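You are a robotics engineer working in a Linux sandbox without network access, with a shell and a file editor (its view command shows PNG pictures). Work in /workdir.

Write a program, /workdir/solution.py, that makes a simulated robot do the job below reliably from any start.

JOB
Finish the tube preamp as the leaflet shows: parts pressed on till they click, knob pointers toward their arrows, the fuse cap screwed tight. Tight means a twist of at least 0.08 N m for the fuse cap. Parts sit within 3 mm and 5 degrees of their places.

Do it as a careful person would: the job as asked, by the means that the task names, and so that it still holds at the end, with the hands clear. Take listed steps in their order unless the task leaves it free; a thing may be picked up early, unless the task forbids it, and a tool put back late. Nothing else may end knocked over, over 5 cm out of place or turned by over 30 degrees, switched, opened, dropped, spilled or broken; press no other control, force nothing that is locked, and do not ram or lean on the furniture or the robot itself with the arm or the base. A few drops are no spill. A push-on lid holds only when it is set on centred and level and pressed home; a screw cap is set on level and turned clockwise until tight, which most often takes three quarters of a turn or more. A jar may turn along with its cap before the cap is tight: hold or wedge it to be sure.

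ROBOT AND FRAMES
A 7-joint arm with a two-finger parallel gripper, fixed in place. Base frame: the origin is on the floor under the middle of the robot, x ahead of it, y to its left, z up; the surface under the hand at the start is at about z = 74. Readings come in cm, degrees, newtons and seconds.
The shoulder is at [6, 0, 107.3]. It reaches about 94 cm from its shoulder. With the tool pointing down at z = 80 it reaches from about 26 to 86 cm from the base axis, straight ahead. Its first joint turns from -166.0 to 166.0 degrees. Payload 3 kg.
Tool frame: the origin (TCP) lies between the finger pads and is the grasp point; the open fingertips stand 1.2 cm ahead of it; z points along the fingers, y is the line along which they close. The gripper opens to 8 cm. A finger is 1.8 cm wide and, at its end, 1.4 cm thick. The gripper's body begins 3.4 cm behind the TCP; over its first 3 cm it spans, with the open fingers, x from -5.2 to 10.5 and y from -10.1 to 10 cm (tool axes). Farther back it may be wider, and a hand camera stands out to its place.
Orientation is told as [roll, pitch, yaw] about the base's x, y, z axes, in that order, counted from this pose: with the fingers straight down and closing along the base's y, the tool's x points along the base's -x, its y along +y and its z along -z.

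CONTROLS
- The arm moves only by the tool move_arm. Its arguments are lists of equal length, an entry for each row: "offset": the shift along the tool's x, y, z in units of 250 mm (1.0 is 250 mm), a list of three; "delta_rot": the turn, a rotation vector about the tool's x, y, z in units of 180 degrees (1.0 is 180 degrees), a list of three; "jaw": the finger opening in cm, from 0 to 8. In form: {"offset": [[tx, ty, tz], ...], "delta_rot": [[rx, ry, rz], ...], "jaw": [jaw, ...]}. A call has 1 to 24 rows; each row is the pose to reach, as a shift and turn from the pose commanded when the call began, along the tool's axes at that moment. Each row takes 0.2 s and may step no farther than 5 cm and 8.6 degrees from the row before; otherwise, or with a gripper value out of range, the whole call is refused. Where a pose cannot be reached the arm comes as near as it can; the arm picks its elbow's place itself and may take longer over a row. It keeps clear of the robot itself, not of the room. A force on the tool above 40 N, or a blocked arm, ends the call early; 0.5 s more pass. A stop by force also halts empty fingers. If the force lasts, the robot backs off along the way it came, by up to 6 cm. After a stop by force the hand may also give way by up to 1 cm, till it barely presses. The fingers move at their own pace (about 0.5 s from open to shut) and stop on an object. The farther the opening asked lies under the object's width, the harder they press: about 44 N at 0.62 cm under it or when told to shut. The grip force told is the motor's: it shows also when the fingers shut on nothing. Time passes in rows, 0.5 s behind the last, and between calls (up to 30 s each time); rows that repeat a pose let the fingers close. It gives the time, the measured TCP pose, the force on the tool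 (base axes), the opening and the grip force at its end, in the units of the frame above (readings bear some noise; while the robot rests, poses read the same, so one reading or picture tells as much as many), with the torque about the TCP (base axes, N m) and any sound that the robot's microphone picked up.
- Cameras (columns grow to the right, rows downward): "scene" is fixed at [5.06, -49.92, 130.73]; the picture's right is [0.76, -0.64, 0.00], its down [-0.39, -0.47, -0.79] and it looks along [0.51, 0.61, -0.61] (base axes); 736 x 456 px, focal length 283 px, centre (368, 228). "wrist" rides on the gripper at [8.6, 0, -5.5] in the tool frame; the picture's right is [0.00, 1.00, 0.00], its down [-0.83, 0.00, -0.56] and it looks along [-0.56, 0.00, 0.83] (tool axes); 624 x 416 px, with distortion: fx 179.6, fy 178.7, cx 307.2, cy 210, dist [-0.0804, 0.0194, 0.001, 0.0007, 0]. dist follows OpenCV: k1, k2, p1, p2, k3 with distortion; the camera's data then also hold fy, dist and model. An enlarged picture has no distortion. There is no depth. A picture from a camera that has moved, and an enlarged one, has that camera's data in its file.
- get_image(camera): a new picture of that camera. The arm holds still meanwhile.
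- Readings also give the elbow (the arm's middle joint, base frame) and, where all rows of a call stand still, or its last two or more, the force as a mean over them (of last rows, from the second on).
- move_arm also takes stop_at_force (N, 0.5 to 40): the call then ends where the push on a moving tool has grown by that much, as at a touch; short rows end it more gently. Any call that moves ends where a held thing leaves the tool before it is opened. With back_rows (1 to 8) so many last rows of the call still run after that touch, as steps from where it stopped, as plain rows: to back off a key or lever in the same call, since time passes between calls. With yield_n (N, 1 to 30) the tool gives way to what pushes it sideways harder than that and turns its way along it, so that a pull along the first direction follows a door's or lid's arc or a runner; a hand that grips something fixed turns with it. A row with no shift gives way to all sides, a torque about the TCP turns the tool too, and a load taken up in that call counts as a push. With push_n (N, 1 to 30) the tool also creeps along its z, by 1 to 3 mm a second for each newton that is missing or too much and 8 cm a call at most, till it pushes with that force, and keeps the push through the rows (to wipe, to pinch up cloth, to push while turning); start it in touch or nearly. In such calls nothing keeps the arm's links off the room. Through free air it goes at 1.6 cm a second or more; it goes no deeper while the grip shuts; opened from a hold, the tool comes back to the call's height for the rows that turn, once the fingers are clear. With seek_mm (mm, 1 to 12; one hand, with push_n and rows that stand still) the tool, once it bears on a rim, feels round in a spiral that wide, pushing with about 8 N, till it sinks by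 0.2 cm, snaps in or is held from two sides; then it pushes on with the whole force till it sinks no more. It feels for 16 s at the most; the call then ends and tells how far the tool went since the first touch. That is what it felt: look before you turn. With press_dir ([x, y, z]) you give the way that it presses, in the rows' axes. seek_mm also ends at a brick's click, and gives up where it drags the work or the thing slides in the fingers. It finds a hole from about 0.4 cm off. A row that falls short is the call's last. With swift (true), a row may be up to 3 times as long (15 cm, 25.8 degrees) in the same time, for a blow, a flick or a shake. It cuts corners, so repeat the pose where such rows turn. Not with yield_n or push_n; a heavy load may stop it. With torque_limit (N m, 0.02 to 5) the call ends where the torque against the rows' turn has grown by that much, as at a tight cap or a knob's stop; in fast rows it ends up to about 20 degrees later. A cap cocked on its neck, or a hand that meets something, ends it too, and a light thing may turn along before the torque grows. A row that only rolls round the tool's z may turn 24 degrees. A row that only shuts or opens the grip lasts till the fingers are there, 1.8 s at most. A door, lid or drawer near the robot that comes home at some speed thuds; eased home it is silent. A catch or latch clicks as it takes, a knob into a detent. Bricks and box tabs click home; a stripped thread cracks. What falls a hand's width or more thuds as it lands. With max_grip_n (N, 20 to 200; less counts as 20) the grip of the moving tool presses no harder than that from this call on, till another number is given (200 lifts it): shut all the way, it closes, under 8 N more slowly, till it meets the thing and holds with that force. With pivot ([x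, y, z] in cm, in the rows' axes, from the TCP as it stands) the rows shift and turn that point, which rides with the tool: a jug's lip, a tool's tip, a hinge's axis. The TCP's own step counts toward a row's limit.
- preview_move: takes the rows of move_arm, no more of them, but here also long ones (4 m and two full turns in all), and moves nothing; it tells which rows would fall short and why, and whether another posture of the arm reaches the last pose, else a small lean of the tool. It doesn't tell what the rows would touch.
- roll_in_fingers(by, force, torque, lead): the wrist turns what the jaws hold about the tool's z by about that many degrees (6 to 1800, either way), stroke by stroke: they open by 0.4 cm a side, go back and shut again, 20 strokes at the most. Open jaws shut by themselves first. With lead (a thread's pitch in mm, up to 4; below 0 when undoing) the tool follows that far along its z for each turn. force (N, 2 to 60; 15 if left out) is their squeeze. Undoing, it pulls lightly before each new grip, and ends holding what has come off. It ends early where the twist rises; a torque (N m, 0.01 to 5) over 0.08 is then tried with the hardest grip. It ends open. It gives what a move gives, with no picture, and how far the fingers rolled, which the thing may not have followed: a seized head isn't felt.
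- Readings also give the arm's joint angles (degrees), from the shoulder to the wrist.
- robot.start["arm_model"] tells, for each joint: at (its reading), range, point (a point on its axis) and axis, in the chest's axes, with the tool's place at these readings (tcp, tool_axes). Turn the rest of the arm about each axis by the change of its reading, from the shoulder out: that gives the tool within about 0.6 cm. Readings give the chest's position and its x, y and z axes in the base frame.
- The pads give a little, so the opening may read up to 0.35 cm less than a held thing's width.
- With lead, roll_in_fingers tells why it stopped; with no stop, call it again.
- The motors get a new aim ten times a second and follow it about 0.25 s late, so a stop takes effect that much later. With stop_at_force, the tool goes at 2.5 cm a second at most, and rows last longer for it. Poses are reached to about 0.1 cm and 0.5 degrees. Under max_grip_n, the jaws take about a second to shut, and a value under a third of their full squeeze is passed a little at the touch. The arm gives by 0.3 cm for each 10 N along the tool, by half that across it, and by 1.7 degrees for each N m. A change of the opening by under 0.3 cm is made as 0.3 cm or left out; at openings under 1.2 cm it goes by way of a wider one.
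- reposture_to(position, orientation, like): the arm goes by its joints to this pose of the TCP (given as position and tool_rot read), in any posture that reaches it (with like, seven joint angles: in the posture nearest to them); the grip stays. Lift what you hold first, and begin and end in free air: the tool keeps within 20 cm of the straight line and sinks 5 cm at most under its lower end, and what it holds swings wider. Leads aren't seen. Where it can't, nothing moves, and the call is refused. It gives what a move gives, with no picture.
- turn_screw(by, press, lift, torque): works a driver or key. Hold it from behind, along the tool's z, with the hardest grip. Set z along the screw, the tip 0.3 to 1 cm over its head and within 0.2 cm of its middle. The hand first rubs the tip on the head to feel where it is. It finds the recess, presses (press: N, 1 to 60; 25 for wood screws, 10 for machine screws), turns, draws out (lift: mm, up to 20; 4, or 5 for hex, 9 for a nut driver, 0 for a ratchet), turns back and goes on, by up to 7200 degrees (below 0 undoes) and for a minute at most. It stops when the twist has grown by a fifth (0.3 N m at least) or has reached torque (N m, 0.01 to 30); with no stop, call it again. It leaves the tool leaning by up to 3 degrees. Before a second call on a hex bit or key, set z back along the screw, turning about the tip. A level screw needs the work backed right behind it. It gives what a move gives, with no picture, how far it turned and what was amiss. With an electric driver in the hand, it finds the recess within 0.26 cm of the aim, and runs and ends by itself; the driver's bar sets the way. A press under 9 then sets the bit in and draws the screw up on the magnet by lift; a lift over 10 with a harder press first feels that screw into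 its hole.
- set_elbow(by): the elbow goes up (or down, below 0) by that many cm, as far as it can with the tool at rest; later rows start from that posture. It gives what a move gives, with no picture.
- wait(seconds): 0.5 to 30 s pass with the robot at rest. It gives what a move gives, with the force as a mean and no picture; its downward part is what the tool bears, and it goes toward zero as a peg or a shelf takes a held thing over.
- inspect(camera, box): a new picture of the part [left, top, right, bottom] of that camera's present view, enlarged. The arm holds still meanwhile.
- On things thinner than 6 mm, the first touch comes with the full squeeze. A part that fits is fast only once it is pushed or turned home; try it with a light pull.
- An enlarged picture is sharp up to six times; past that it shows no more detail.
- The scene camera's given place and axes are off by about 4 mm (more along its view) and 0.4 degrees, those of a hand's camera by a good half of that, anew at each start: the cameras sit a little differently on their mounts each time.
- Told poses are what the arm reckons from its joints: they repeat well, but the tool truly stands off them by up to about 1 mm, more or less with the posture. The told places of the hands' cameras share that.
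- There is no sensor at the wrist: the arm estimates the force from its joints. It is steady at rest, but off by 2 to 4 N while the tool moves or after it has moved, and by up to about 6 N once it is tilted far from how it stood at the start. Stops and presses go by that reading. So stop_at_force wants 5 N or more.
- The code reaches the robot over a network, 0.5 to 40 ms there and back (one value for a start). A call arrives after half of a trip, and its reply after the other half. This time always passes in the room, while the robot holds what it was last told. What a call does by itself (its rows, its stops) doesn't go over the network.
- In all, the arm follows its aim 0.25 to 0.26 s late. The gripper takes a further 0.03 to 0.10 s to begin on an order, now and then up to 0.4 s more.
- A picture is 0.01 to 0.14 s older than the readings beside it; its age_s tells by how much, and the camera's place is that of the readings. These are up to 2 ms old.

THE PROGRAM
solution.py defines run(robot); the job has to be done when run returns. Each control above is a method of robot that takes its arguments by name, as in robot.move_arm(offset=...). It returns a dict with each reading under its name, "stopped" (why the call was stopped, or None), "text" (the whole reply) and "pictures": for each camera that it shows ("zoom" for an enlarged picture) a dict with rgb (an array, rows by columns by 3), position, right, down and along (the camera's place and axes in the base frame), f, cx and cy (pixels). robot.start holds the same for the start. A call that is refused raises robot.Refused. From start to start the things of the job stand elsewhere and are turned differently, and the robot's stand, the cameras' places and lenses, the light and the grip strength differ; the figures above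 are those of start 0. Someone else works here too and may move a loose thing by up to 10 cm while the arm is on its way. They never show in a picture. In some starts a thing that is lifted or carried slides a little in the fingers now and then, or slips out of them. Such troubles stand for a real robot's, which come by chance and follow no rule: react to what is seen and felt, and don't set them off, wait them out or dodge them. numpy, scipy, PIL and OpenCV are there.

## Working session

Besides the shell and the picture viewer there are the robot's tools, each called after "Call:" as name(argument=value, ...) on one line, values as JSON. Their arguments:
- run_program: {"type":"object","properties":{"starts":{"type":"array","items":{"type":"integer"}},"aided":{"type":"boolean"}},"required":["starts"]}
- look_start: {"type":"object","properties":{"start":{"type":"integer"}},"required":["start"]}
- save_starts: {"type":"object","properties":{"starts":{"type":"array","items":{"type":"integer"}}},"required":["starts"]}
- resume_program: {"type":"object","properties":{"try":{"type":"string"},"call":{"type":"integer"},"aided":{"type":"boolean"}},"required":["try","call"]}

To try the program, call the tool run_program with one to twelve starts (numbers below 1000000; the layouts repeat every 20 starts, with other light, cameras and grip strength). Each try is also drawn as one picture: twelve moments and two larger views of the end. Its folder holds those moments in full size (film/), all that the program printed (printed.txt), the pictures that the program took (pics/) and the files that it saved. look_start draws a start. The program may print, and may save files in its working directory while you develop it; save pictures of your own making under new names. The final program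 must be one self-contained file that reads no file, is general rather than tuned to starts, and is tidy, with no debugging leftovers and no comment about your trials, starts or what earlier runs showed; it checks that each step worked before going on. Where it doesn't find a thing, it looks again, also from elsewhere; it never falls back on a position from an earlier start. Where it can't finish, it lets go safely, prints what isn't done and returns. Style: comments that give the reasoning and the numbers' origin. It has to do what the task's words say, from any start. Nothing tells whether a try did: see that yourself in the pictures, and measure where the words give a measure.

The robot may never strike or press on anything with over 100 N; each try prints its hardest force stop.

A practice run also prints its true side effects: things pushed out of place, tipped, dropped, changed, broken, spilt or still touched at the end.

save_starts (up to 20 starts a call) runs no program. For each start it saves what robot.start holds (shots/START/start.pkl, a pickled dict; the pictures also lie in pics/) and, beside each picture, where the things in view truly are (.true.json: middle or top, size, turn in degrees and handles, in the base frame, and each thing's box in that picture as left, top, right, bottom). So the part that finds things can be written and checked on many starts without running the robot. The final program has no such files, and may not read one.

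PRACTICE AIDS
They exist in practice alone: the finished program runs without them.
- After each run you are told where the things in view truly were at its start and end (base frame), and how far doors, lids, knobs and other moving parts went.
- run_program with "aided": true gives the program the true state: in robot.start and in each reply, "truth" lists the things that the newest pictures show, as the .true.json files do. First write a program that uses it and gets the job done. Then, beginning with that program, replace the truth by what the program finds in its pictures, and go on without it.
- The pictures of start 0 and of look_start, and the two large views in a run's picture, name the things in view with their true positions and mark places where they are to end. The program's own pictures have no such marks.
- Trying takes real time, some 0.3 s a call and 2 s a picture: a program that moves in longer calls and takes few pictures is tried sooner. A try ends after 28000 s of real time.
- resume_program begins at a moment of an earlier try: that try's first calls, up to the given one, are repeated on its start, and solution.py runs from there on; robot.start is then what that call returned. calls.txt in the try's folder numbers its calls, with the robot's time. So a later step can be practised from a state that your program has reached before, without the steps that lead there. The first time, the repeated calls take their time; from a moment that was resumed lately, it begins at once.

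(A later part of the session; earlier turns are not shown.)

View /tmp/a.png

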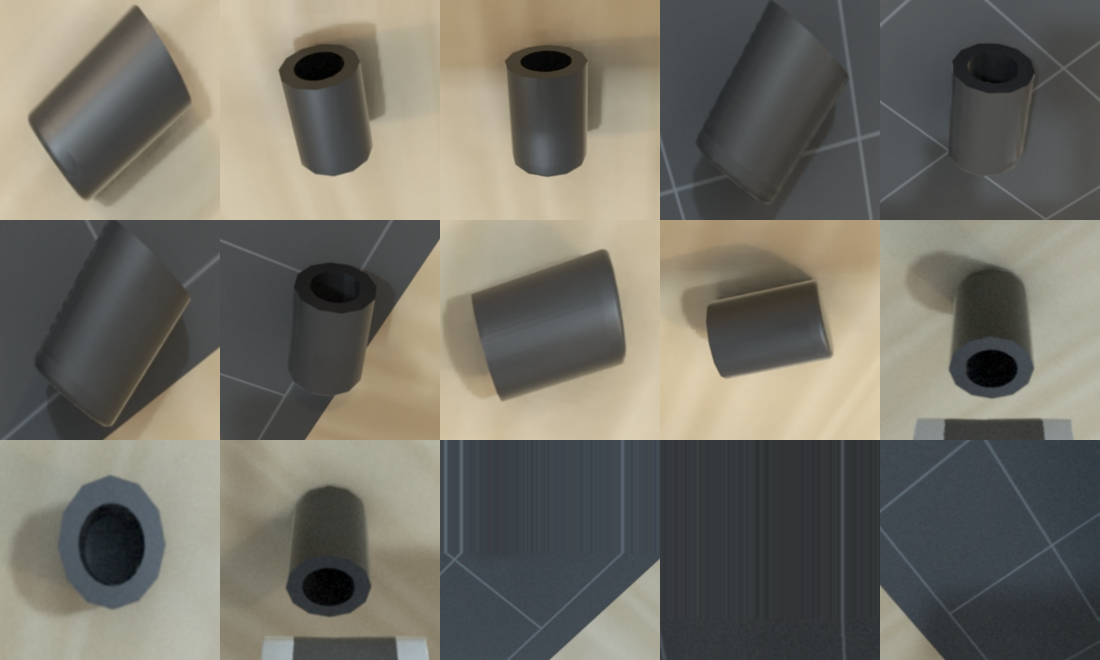

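```bash
cd /workdir; wc -l src/*.py; cat src/10_geometry.py src/20_vision.py src/30_shapes.py
```

```text
  162 src/10_geometry.py
  191 src/20_vision.py
  220 src/30_shapes.py
  261 src/40_finding.py
  211 src/50_arm.py
  362 src/60_planning.py
  258 src/70_looking.py
  296 src/80_job.py
 1961 total
"""Finishes the tube preamp in the leaflet's order.

The wrist camera finds the chassis, the trays and the parts by fitting their outlines to its
pictures. A planner picks grips that clear everything found. Parts that lie on their side are
first stood up on the mat; each is then taken from above, measured in the fingers, set into
its socket and pressed till it clicks.

Lengths are in cm, angles in degrees, forces in N. A pose is a 4 x 4 matrix.
"""
from dataclasses import dataclass, replace

import cv2
import numpy as np
from scipy.spatial.transform import Rotation

# ---------------------------------------------------------------------------------------------
# Geometry
# ---------------------------------------------------------------------------------------------

X, Y, Z = np.eye(3)
DOWN = np.diag([-1.0, 1.0, -1.0])  # the tool's axes at roll = pitch = yaw = 0


def length(v):
    return np.linalg.norm(v, axis=-1)


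def unit(v):
    return v / np.maximum(length(v), 1e-9)[..., None]


def wrap(angle):
    return (angle + 180) % 360 - 180


def spin(axis, angle):
    """Rotation matrices about an axis, for one angle or an array of them."""
    vectors = np.asarray(angle, float)[..., None] * axis
    matrices = Rotation.from_rotvec(vectors.reshape(-1, 3), degrees=True).as_matrix()
    return matrices.reshape(vectors.shape + (3,))


def pose(rotation=np.eye(3), place=(0, 0, 0)):
    """Poses from rotations and places, which are broadcast against each other."""
    shape = np.broadcast_shapes(np.shape(rotation)[:-2], np.shape(place)[:-1])
    out = np.tile(np.eye(4), shape + (1, 1))
    out[..., :3, :3], out[..., :3, 3] = rotation, place
    return out


def shifted(poses, by):
    return pose(poses[..., :3, :3], poses[..., :3, 3] + by)


def carry(poses, points):
    """Points (n x 3) given in the poses' frames, in the frame that the poses are given in."""
    return points @ np.swapaxes(poses[..., :3, :3], -1, -2) + poses[..., None, :3, 3]


def point_of(poses, point):
    return poses[..., :3, :3] @ np.asarray(point, float) + poses[..., :3, 3]


def turn_between(start, end):
    """The rotation vectors, in the start's axes, that lead from one pose to others."""
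    change = np.swapaxes(start[..., :3, :3], -1, -2) @ end[..., :3, :3]
    return Rotation.from_matrix(change).as_rotvec(degrees=True)


def yaw_of(frame):
    return np.degrees(np.arctan2(frame[1, 0], frame[0, 0]))


def swing(start, end):
    """The shortest rotation that takes one unit vector to another."""
    axis = np.cross(start, end)
    if length(axis) < 1e-6:
        axis = np.cross(start, X if abs(start[0]) < 0.9 else Y)
    return spin(unit(axis), np.degrees(np.arccos(np.clip(start @ end, -1, 1))))


def grid(*axes):
    """Every combination of the given values, one to a row."""
    return np.stack(np.meshgrid(*axes, indexing="ij"), -1).reshape(-1, len(axes)).astype(float)


@dataclass
class Solid:
    """A box, or the cylinder along z that fits into it, about the origin of its frame."""
    frame: np.ndarray
    half: np.ndarray
    is_round: bool = False

    def at(self, frame):
        return Solid(frame @ self.frame, self.half, self.is_round)

    def distance(self, points):
        """The signed distance of points from the surface."""
        local = np.abs((points - self.frame[:3, 3]) @ self.frame[:3, :3])
        x, y, z = np.moveaxis(local, -1, 0)
        if self.is_round:
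            over = [np.hypot(x, y) - self.half[0], z - self.half[2]]
        else:
            over = [x - self.half[0], y - self.half[1], z - self.half[2]]
        outside = np.sqrt(sum(np.maximum(d, 0) ** 2 for d in over))
        return outside + np.minimum(np.maximum.reduce(over), 0)

    def skin(self, spacing):
        """Points on the surface, about `spacing` apart."""
        counts = 2 * np.ceil(self.half / spacing).astype(int) + 1
        cube = grid(*[np.linspace(-1, 1, n) for n in counts])
        cube = cube[np.abs(cube).max(1) == 1]
        if self.is_round:
            cube[:, :2] = unit(cube[:, :2]) * np.abs(cube[:, :2]).max(1, keepdims=True)
        return carry(self.frame, cube * self.half)

    def hides(self, points, eye):
        """Whether the lines of sight from the points to the eye pass through this solid.

        The first 0.1 of each line is left out, so that an edge is not hidden by its own body.
        """
        start = (points - self.frame[:3, 3]) @ self.frame[:3, :3]
        way = (eye - points) @ self.frame[:3, :3] + 1e-9
        cuts = np.array([-self.half - start, self.half - start]) / way
        enter = np.maximum(cuts.min(0).max(1), 0.1 / length(way))
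        leave = np.minimum(cuts.max(0).min(1), 1)
        if not self.is_round:
            return enter < leave
        nearest = -(start[:, :2] * way[:, :2]).sum(1) / (way[:, :2] ** 2).sum(1)
        nearest = start + np.clip(nearest, enter, leave)[:, None] * way
        return (enter < leave) & (length(nearest[:, :2]) < self.half[0])


def box(x, y, z):
    """The box between the given bounds."""
    low, high = np.array([x, y, z], float).T
    return Solid(pose(place=(low + high) / 2), (high - low) / 2)


def post(x, y, radius, z):
    """An upright cylinder between the bounds z."""
    half = np.array([radius, radius, (z[1] - z[0]) / 2])
    return Solid(pose(place=(x, y, (z[0] + z[1]) / 2)), half, True)


def clearance(solids, points, enough):
    """The least distance from the solids of each group of points (the last axis but one).

    Distances are followed only up to `enough`, so that groups can be skipped by their bounds.
    """
    groups = points.reshape((-1,) + points.shape[-2:])
    columns = np.ascontiguousarray(groups.transpose(2, 0, 1))
    low, high = columns.min(2).T, columns.max(2).T
    middles = np.reshape([solid.frame[:3, 3] for solid in solids], (-1, 1, 3))
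    extents = np.reshape([np.abs(solid.frame[:3, :3]) @ solid.half for solid in solids], (-1, 1, 3))
    gaps = (np.maximum(low - middles, middles - high) - extents).max(2)
    least = np.full(len(groups), float(enough))
    for index in np.flatnonzero((gaps < enough).any(1)):
        near = gaps[index] < np.maximum(least, 0)
        if near.any():
            least[near] = np.minimum(least[near], solids[index].distance(groups[near]).min(1))
    return least.reshape(points.shape[:-2])
# ---------------------------------------------------------------------------------------------
# Fitting outlines to pictures
# ---------------------------------------------------------------------------------------------

# An outline is an array with a row for each point: place (3), tangent (3), style, weight.
# The style says what a picture shows there: any step in colour, a step that is lighter on the
# left or on the right of the tangent, or a thin light line.
STEP, LIGHT_LEFT, LIGHT_RIGHT, STROKE = 0, 1, -1, 2

FAINT = 0.025  # a step in tone that counts half: about three times the cameras' grain

# How far the wrist camera may sit off its told place (cm) and axes (degrees), by the manual.
MOUNT_SPREAD = np.array([0.12, 0.12, 0.3, 0.15, 0.15, 0.15])


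def ring(x, y, z, radius, style=STEP, count=24):
    out = spin(Z, np.arange(count) * 360 / count)[:, :, 0]
    return np.c_[[x, y, z] + radius * out, np.cross(Z, out), np.full(count, style), np.ones(count)]


def line(start, end, style=STEP, count=12):
    way = np.subtract(end, start, dtype=float)
    points = start + (np.arange(count)[:, None] + 0.5) / count * way
    return np.c_[points, np.tile(unit(way), (count, 1)), np.full(count, style), np.ones(count)]


def rectangle(x, y, z, style=STEP, inset=0.0):
    """A level rectangle, run anticlockwise, without the `inset` next to each corner."""
    corners = np.array([[x[0], y[0], z], [x[1], y[0], z], [x[1], y[1], z], [x[0], y[1], z]])
    return np.vstack([line(a + inset * unit(b - a), b - inset * unit(b - a), style, 16)
                      for a, b in zip(corners, np.roll(corners, -1, 0))])


def shade_and_hues(tone):
    red, green, blue = np.moveaxis(np.asarray(tone, np.float32), -1, 0)
    lightness = (red + green + blue) / 3 + 1e-3
    return np.stack([np.log(lightness + 0.05), (red - blue) / lightness,
                     (green - (red + blue) / 2) / lightness], -1)


class View:
    """A picture without distortion, and where it was taken from.

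    `mount` corrects the camera's told place and axes; all wrist views share one such array.
    `hand` holds the solids of the robot's own hand, which hide what lies behind them.
    `light` is the factor by which the light and the camera tint each channel's tone.
    """

    def __init__(self, picture, mount, hand=(), light=1.0):
        # The square root evens out the grain between dark and light places.
        tone = np.sqrt(picture["rgb"].astype(np.float32) / 255)
        self.tone = cv2.GaussianBlur(tone, (0, 0), 0.9)
        self.told_eye = np.array(picture["position"], float)
        self.told_axes = Rotation.from_matrix(
            [picture["right"], picture["down"], picture["along"]]).as_matrix()
        self.focal = picture["f"]
        self.centre = np.array([picture["cx"], picture["cy"]]) - 0.5  # told from pixel corners
        self.mount, self.hand, self.light = mount, list(hand), light
        self.tints = {}

    @property
    def eye(self):
        return self.told_eye + self.mount[:3] @ self.told_axes

    @property
    def axes(self):
        return Rotation.from_rotvec(self.mount[3:], degrees=True).as_matrix() @ self.told_axes

    def project(self, points):
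        seen = (points - self.eye) @ self.axes.T
        return self.centre + self.focal * seen[..., :2] / np.maximum(seen[..., 2:], 0.1)

    def contains(self, pixels):
        height, width = self.tone.shape[:2]
        return ((pixels > 2) & (pixels < (width - 3, height - 3))).all(-1)

    def shows(self, points, solids=()):
        """Whether the points are in the picture, and hidden neither by solids nor the hand."""
        shown, eye = self.contains(self.project(points)), self.eye
        for solid in [*solids, *self.hand]:
            shown &= ~solid.hides(points, eye)
        return shown

    def sample(self, pixels, image=None):
        """The tone, or another image of the same size, at any array of pixel places."""
        image = self.tone if image is None else image
        count = pixels.size // 2
        rows = np.zeros((count // 1024 + 1, 1024, 2), np.float32)  # remap wants a modest 2-D map
        rows.reshape(-1, 2)[:count] = pixels.reshape(-1, 2)
        values = cv2.remap(image, rows, None, cv2.INTER_LINEAR, borderMode=cv2.BORDER_REPLICATE)
        return values.reshape(-1, image.shape[2])[:count].reshape(*pixels.shape[:-1], image.shape[2])

    def tint(self, tone):
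        """An image of how nearly (0 to 1) each pixel has a tone.

        Shade changes the lightness by a fifth or so, and the hues for each unit of it hardly at
        all: by what the grain leaves, and by a part of their own strength.
        """
        if tone not in self.tints:
            known = shade_and_hues(tone)
            strength = max(length(known[1:]) - 0.1, 0)
            leeway = np.array([0.2, 0.05, 0.014]) + strength * np.array([0.25, 0.35, 0.15])
            seen = shade_and_hues(cv2.GaussianBlur(self.tone, (0, 0), 1.3) / self.light)
            miss = (((seen - known) / leeway) ** 2).sum(-1, keepdims=True)
            self.tints[tone] = np.float32(np.exp(-miss))
        return self.tints[tone]

    def edges_near(self, outline, reach):
        """Looks across the outline for the nearest clear edge, within about `reach` cm.

        Returns the normals in the picture, how far along them the edges lie, how well each
        counts (0 to 1), and the reach in pixels.
        """
        points, style = outline[:, :3], outline[:, 6:7]
        pixels = self.project(points)
        tangent = unit(self.project(points + 0.01 * outline[:, 3:6]) - pixels)
        normal = tangent[:, ::-1] * (1, -1)
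        width = max(reach * self.focal / np.median(length(points - self.eye)), 0.9)
        steps = np.arange(-int(2.5 * width) - 3, int(2.5 * width) + 4.0)
        across = pixels[:, None] + steps[:, None] * normal[:, None]
        strip = sum(self.sample(across + k * tangent[:, None]) for k in (-1.5, 0, 1.5)) / 3
        rise = strip[:, 3:-1] - strip[:, 1:-3]
        ridge = (2 * strip[:, 2:-2] - strip[:, 4:] - strip[:, :-4]).mean(2)
        signed = np.maximum(np.where(style == STROKE, ridge, style * rise.mean(2)), 0)
        strength = np.where(style == STEP, np.sqrt((rise ** 2).mean(2)), signed)
        before, here, after = strength[:, :-2], strength[:, 1:-1], strength[:, 2:]
        bend = np.minimum(before - 2 * here + after, -1e-9)
        offset = steps[3:-3] + np.clip((before - after) / (2 * bend), -0.5, 0.5)
        worth = ((here >= before) & (here > after)) * here ** 2 / (here ** 2 + FAINT ** 2)
        worth = worth * np.exp(-(offset / width) ** 2 / 2)
        best = np.arange(len(worth)), worth.argmax(1)
        return normal, offset[best], worth[best], width


def visible_outline(shape, frame, view, solids):
    """The outline of a shape at a pose, as far as the view can show it."""
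    rows = shape.outline(point_of(np.linalg.inv(frame), view.eye))
    rows = np.c_[carry(frame, rows[:, :3]), rows[:, 3:6] @ frame[:3, :3].T, rows[:, 6:]]
    return rows[view.shows(rows[:, :3], solids)]


def fit(shape, frame, views, spread, reaches, solids=(), about=None, calibrate=False):
    """Moves a shape till its outline lies on the views' edges (Gauss-Newton with a prior).

    `spread` is how far it may be off in shift and turn, along and about the axes of the pose
    `about` (the base's axes at the shape's middle, if left out). There is a round for each of
    the shrinking `reaches`. With `calibrate`, the camera's mount is corrected as well.
    Returns the pose, and the share of the outline that met an edge in the last round.
    """
    about = pose(place=point_of(frame, shape.middle)) if about is None else about
    pivot, axes = about[:3, 3], about[:3, :3]
    stiffness = np.r_[spread, MOUNT_SPREAD * calibrate + 1e-6] ** -2.0
    moved, first_mount = np.zeros(6), views[0].mount.copy()
    for reach in reaches:
        matrix = np.diag(stiffness)
        pull = -stiffness * np.r_[moved, views[0].mount - first_mount]
        met = total = 0.0
        for view in views:
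            rows = visible_outline(shape, frame, view, solids)
            if len(rows) == 0:
                continue
            normal, offset, worth, width = view.edges_near(rows, reach)
            seen = (rows[:, :3] - view.eye) @ view.axes.T
            # The pixels that each point moves along its normal for a cm, in the camera's axes.
            slope = np.c_[normal, -(normal * seen[:, :2]).sum(1) / seen[:, 2]]
            slope *= view.focal / seen[:, 2:]
            shift = slope @ view.axes
            turn = np.radians(np.cross(rows[:, :3] - pivot, shift))
            jacobian = np.c_[shift @ axes, turn @ axes, -slope, np.radians(np.cross(seen, slope))]
            weighted = jacobian.T * worth * rows[:, 7] / width ** 2
            matrix += weighted @ jacobian
            pull += weighted @ offset
            met, total = met + worth @ rows[:, 7], total + rows[:, 7].sum()
        step = np.linalg.solve(matrix, pull)
        moved += step[:6]
        rotation = Rotation.from_rotvec(axes @ step[3:6], degrees=True).as_matrix()
        frame = pose(rotation, pivot + axes @ step[:3] - rotation @ pivot) @ frame
        pivot = pivot + axes @ step[:3]
        if calibrate:
            views[0].mount += step[6:]
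    # A shape of which next to nothing shows has not been found.
    return frame, met / max(total, 25)


def plan_view(views, points):
    """The mean tone that the views show at points, and whether any of them shows each."""
    total, count = 0.0, 0.0
    for view in views:
        shown = view.shows(points)[:, None]
        total, count = total + shown * view.sample(view.project(points)), count + shown
    return total / np.maximum(count, 1), count[:, 0] > 0
# ---------------------------------------------------------------------------------------------
# What the things look like. Sizes and tones were measured in the cameras' pictures, and the
# heights of the flat tops by touch.
# ---------------------------------------------------------------------------------------------

TABLE = 74.0  # the height of the bench top; the fixtures' frames lie in it
DECK = 4.8  # the top of the chassis
TRAY_FLOOR, TRAY_RIM, RACK = 0.5, 1.1, 1.9

WOOD, BEECH, TEAL = (0.72, 0.65, 0.54), (0.69, 0.58, 0.47), (0.43, 0.53, 0.51)
BLACK, DARK, GREY = (0.27, 0.27, 0.27), (0.36, 0.36, 0.36), (0.55, 0.55, 0.55)
PALE, WHITE = (0.67, 0.67, 0.68), (0.79, 0.76, 0.72)
ORANGE, RED, BLUE = (0.74, 0.51, 0.32), (0.74, 0.42, 0.38), (0.45, 0.54, 0.68)
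GLASS, BROWN, CHARCOAL = (0.546, 0.528, 0.488), (0.35, 0.31, 0.29), (0.42, 0.41, 0.39)


@dataclass(eq=False)
class Fixture:
    """A thing that stands flat on the bench, or the bench itself.

    `patches` (x bounds, y bounds, tone) paint it as seen from above, at the height `level`.
    """
    name: str
    level: float
    patches: list
    edges: list
    solids: list
    middle = np.zeros(3)

    def outline(self, eye):
        return np.vstack(self.edges)


def square(x, y, half, tone):
    return (x - half, x + half), (y - half, y + half), tone


def tray(name, tone, racks, stains=()):
    """A tray of 25 x 15 with a rim 0.6 thick, and wooden racks in it."""
    rims = [box((-12.5, 12.5), y, (0, TRAY_RIM)) for y in ((-7.5, -6.9), (6.9, 7.5))]
    rims += [box(x, (-7.5, 7.5), (0, TRAY_RIM)) for x in ((-12.5, -11.9), (11.9, 12.5))]
    return Fixture(
        name, RACK - 0.4,
        [((-12.5, 12.5), (-7.5, 7.5), tone), *[(x, y, BEECH) for x, y in racks], *stains],
        [rectangle((-12.5, 12.5), (-7.5, 7.5), TRAY_RIM - 0.2, inset=1),
         *[rectangle(x, y, RACK, inset=0.2) for x, y in racks]],
        [box((-12.5, 12.5), (-7.5, 7.5), (0, TRAY_FLOOR)), *rims,
         *[box(x, y, (0, RACK)) for x, y in racks]])


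TUBE_TRAY = tray("tube tray", DARK, [((-10.2, 9.2), (1.3, 5.7))])
FITTINGS_TRAY = tray("fittings tray", PALE, [((5.1, 9.9), (-6, 5.9)), ((-10, -7), (-4.9, -1.9))],
                     [square(-7, 3.2, 1.2, BLUE), square(0, 3.2, 1.2, RED),
                      square(7.5, 3.2, 1.5, ORANGE), square(-1, -3.4, 1.1, DARK),
                      square(7.5, -3.4, 1.4, DARK)])

# The bench's x runs toward the wall. The mat is a mere print; the bin, the two trays of patch
# leads and the cloth belong to the bench's furniture and are only kept clear of.
MAT = (-36, 2), (-15, 31)
WORK_AREA = (-29, -1), (-42, 36)  # clear of that furniture, and of the front edge at -40.5
BIN = (-9.7, 20.7), (44.3, 67.7)
LEAD_TRAYS = [((15.5, 38.5), (24.5, 41.5)), ((15.5, 38.5), (-48.5, -23.5))]
BENCH = Fixture(
    "bench", 0.0,
    [((-40, 40), (-68, 68), WOOD), (*MAT, DARK), (*BIN, TEAL), ((19, 40), (-21, 21), WHITE),
     *[(x, y, GREY) for x, y in LEAD_TRAYS], ((-12, 12), (18, 32), DARK),
     ((-12, 12), (-32, -18), PALE), ((-13, 7), (-10, 10), TEAL), ((-5, 12), (-65, -50), ORANGE)],
    [rectangle(*MAT, 0, LIGHT_RIGHT), line((-40.5, -68, 0), (-40.5, 68, 0), count=24),
     *[rectangle(x, y, 0.5, inset=1) for x, y in LEAD_TRAYS]],
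    [box((-40.5, 40.5), (-68, 68), (-4, 0)), box((40.5, 50), (-150, 150), (-4, 150)),
     box(*BIN, (0, 9.5)), box((-8, 15), (-68, -47), (0, 7)),
     *[box(x, y, (0, 0.9)) for x, y in LEAD_TRAYS],
     *[box((17, 38), (y[0] + 1.8, y[1] - 1.8), (0, 1.6)) for _, y in LEAD_TRAYS]])

# The leaflet is 42 wide and leans back by 27 degrees from its foot, which is its frame's y axis.
LEAFLET = Fixture(
    "leaflet", 0.2,
    [((-2.5, 1.5), (-23, 23), WOOD), ((0, 1.5), (-21, 21), WHITE)],
    [line((0, -21, 0.2), (0, 21, 0.2), count=30)],
    [box((-0.1, 12), (-21.2, 21.2), (-6, 30)).at(pose(spin(Y, 27)))])

# Sockets in the chassis frame, whose y runs toward the back, where the dials' arrows are.
V1, V2, V3, V4, INPUT = (-10, 0), (-4, 0), (2, 0), (0, 5.3), (-7, 5.3)
HOLDER, GAIN, LEVEL = (9.5, -4), (-8.5, -5), (-0.5, -5)


def dial(x, y):
    """The 13 ticks that are printed round a knob's shaft."""
    middle = np.array([x, y, DECK])
    return [line(middle + 1.68 * out, middle + 1.88 * out, STROKE, 2)
            for out in spin(Z, np.linspace(-135, 135, 13)) @ Y]


CHASSIS = Fixture(
    "chassis", DECK,
    [((-15.5, 15.5), (-10.3, 10.3), GREY), ((-13.4, 13.4), (-8.2, 8.2), TEAL),
     square(9.5, 4.3, 2.9, BLACK), square(*HOLDER, 0.9, BLACK),
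     *[square(*at, 1.5, BROWN) for at in (INPUT, V4)],
     *[square(*at, 1.3, WHITE) for at in (V1, V2, V3)]],
    [rectangle((-13.36, 13.36), (-8.17, 8.17), DECK, inset=0.5) * ([1] * 7 + [0.3]),
     *[ring(*at, DECK + 1.06, radius, style) for at in (V1, V2, V3)
       for radius, style in ((1.14, LIGHT_LEFT), (0.64, LIGHT_RIGHT))],
     *[ring(*at, DECK + 1.35, radius, style) for at in (INPUT, V4)
       for radius, style in ((1.565, STEP), (0.99, LIGHT_RIGHT))],
     ring(*HOLDER, DECK + 1.8, 0.67, LIGHT_LEFT), ring(*HOLDER, DECK + 1.8, 0.32, LIGHT_RIGHT, 16),
     *dial(*GAIN), *dial(*LEVEL)],
    [box((-13.5, 13.5), (-8.25, 8.25), (0, DECK)), box((6.2, 13), (1, 7.6), (0, DECK + 5)),
     *[post(*at, 1.2, (0, DECK + 1.06)) for at in (V1, V2, V3)],
     *[post(*at, 1.6, (0, DECK + 1.35)) for at in (INPUT, V4)],
     post(*HOLDER, 0.7, (0, DECK + 1.8)), *[post(*at, 0.5, (0, DECK + 1.4)) for at in (GAIN, LEVEL)]])


@dataclass(eq=False)
class Kind:
    """A kind of part: a body of revolution about its z axis, with its foot at the origin."""
    name: str
    profile: list  # (height, radius) from the foot to the top, without the pins
    rings: list  # (height, radius, style) of the circles that show on its surface
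    paint: tuple  # its own tone and the heights between which it has it; None for a shiny part
    holds: tuple  # the heights at which the fingers may take it, the best first
    rim: float  # the height of its foot over the deck where it meets its socket
    home: float  # the same, once it is home
    pins: tuple = (0, 0)  # their length and the radius of their circle
    taper: float = 0.0  # the angle by which its top dips when it lies on its side
    pointer: bool = False  # whether a white stripe runs along +y on its top

    def __post_init__(self):
        self.heights, self.radii = np.array(self.profile, float).T
        self.height, self.radius = self.heights[-1], self.radii.max()
        self.middle = Z * self.height / 2
        self.solids = [post(0, 0, max(r0, r1), (h0, h1))
                       for (h0, r0), (h1, r1) in zip(self.profile, self.profile[1:]) if h1 > h0]
        if self.pins[0]:
            self.solids.append(post(0, 0, self.pins[1], (0, self.pins[0])))
        self.skin = np.vstack([solid.skin(1.2) for solid in self.solids])
        self.width = 2 * float(self.radius_at(min(self.holds) - 0.2))
        # The fingertips stand 1.2 ahead of the grasp point, and have to pass a lying part's axis
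        # by a little: this is how far the grasp point may stay short of it.
        self.short = max(0.9, 1.3 - self.radius)

    def radius_at(self, height):
        rising = self.heights + 1e-4 * np.arange(len(self.heights))
        return np.interp(height, rising, self.radii, 0, 0)

    def outline(self, eye):
        """The silhouette and the rings that an eye sees; both are in the part's frame."""
        corners = np.c_[self.heights, self.radii]
        runs = np.diff(corners, axis=0)
        normals = unit(np.c_[-runs[:, 1], runs[:, 0]])  # along the axis, and outward
        bearing, away = np.degrees(np.arctan2(eye[1], eye[0])), max(length(eye[:2]), 1e-6)
        rows = [ring(0, 0, *mark) for mark in self.rings]
        # A corner of the profile is on the silhouette where just one of its faces shows.
        for (height, radius), faces in zip(corners[1:-1], zip(normals, normals[1:])):
            circle = ring(0, 0, height, radius)
            sight = eye - circle[:, :3]
            outward = (sight[:, :2] * circle[:, :2]).sum(1) / radius
            below, above = (n[0] * sight[:, 2] + n[1] * outward > 0 for n in faces)
            rows.append(circle[below != above] * ([1] * 7 + [min(radius, 1)]))
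        # A face is on it along the two lines where the sight grazes it.
        for corner, run, normal in zip(corners, runs, normals):
            count = int(run[0] / 0.22)
            if count == 0:
                continue
            height, radius = (corner + run * (np.arange(count)[:, None] + 0.5) / count).T
            cosine = (radius + normal[0] * (height - eye[2]) / normal[1]) / away
            for side in (1, -1):
                out = spin(Z, bearing + side * np.degrees(np.arccos(np.clip(cosine, -1, 1)))) @ X
                rows.append(np.c_[radius[:, None] * out + height[:, None] * Z,
                                  unit(run[1] * out + run[0] * Z), np.full(count, STEP),
                                  np.ones(count)][np.abs(cosine) < 0.95])
        rows = np.vstack(rows)
        # Points are dropped where their line of sight runs through the body.
        steps = np.array([0.15, 0.3, 0.6, 1, 1.5, 2.2, 3, 4, 5.5])[:, None]
        sight = rows[:, None, :3] + steps * unit(eye - rows[:, :3])[:, None]
        return rows[(length(sight[..., :2]) > self.radius_at(sight[..., 2]) - 0.04).all(1)]


def dome(height, radius, top):
    angles = np.radians([0, 25, 50, 75, 90])
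    return list(zip(height + (top - height) * np.sin(angles), radius * np.cos(angles)))


def knob(name, tone):
    return Kind(name, [(0, 0), (0, 1.45), (0.3, 1.45), (0.3, 1.1), (2, 1.03), (2, 0)],
                [(0.3, 1.45, STEP), (2, 1.03, STEP)], (tone, 0.6, 1.8),
                holds=(1.9, 2.4, 1.4), rim=1.4, home=0.2, taper=14, pointer=True)


TRANSFORMER = Kind(
    "transformer",
    [(1.1, 0), (1.1, 1.6), (1.9, 1.6), (1.9, 1.71), (6, 1.71), (6.25, 1.58), (6.4, 1.25), (6.4, 0)],
    [(1.9, 1.71, STEP)], (ORANGE, 2.6, 5.8),
    holds=(5.3, 4.2), rim=1.35, home=0.26, pins=(1.1, 0.9))
LARGE_TUBE = Kind(
    "large tube", [(1.1, 0), (1.1, 1.59), (3.05, 1.59), (3.05, 1.49), *dome(7.05, 1.49, 8.45)],
    [(3.05, 1.5, STEP), (7.05, 1.49, STEP)], (GLASS, 3.8, 6.4),
    holds=(6.3, 5), rim=1.35, home=0.26, pins=(1.1, 0.9))
SMALL_TUBE = Kind(
    "small tube", [(0.7, 0), (0.7, 1.05), *dome(4.35, 1.05, 5.3)],
    [(4.35, 1.05, STEP), (1.52, 1.02, STROKE), (4, 1.02, STROKE)], (GLASS, 1.2, 4),
    holds=(3.7, 4.1, 3.1, 2.4), rim=1.06, home=0.36, pins=(0.7, 0.57))
SHIELD = Kind(
    "shield", [(0, 0), (0, 1.32), (5.55, 1.32), (5.55, 0)],
    [(5.55, 1.32, LIGHT_LEFT), (5.8, 0.915, LIGHT_RIGHT), (1.4, 1.34, STROKE), (4.7, 1.34, STROKE)],
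    None, holds=(4.7, 3.8, 2.8), rim=1.06, home=0.13)
FUSE = Kind(
    "fuse", [(0, 0), (0, 0.3), (3.2, 0.3), (3.2, 0)],
    [(3.2, 0.3, STEP), (2.58, 0.3, STEP), (0.62, 0.3, STEP)], None,
    holds=(3.3, 2.6), rim=1.8, home=0.0)
FUSE_CAP = Kind(
    "fuse cap", [(0, 0), (0, 1.11), (3.15, 1.11), (3.15, 0)], [], (CHARCOAL, 0.5, 2.8),
    holds=(2.6, 1.9), rim=1.8, home=0.55)
GAIN_KNOB, LEVEL_KNOB = knob("gain knob", RED), knob("level knob", BLUE)
POINTER = Fixture("pointer", 2, [],
                  [line((x, 0.12, 2), (x, 0.92, 2), count=30) for x in (-0.12, 0.12)], [])

# The leaflet's steps.
STEPS = [(TRANSFORMER, INPUT), (LARGE_TUBE, V4),
         *[(kind, socket) for kind in (SMALL_TUBE, SHIELD) for socket in (V1, V2, V3)],
         (FUSE, HOLDER), (FUSE_CAP, HOLDER), (GAIN_KNOB, GAIN), (LEVEL_KNOB, LEVEL)]
```

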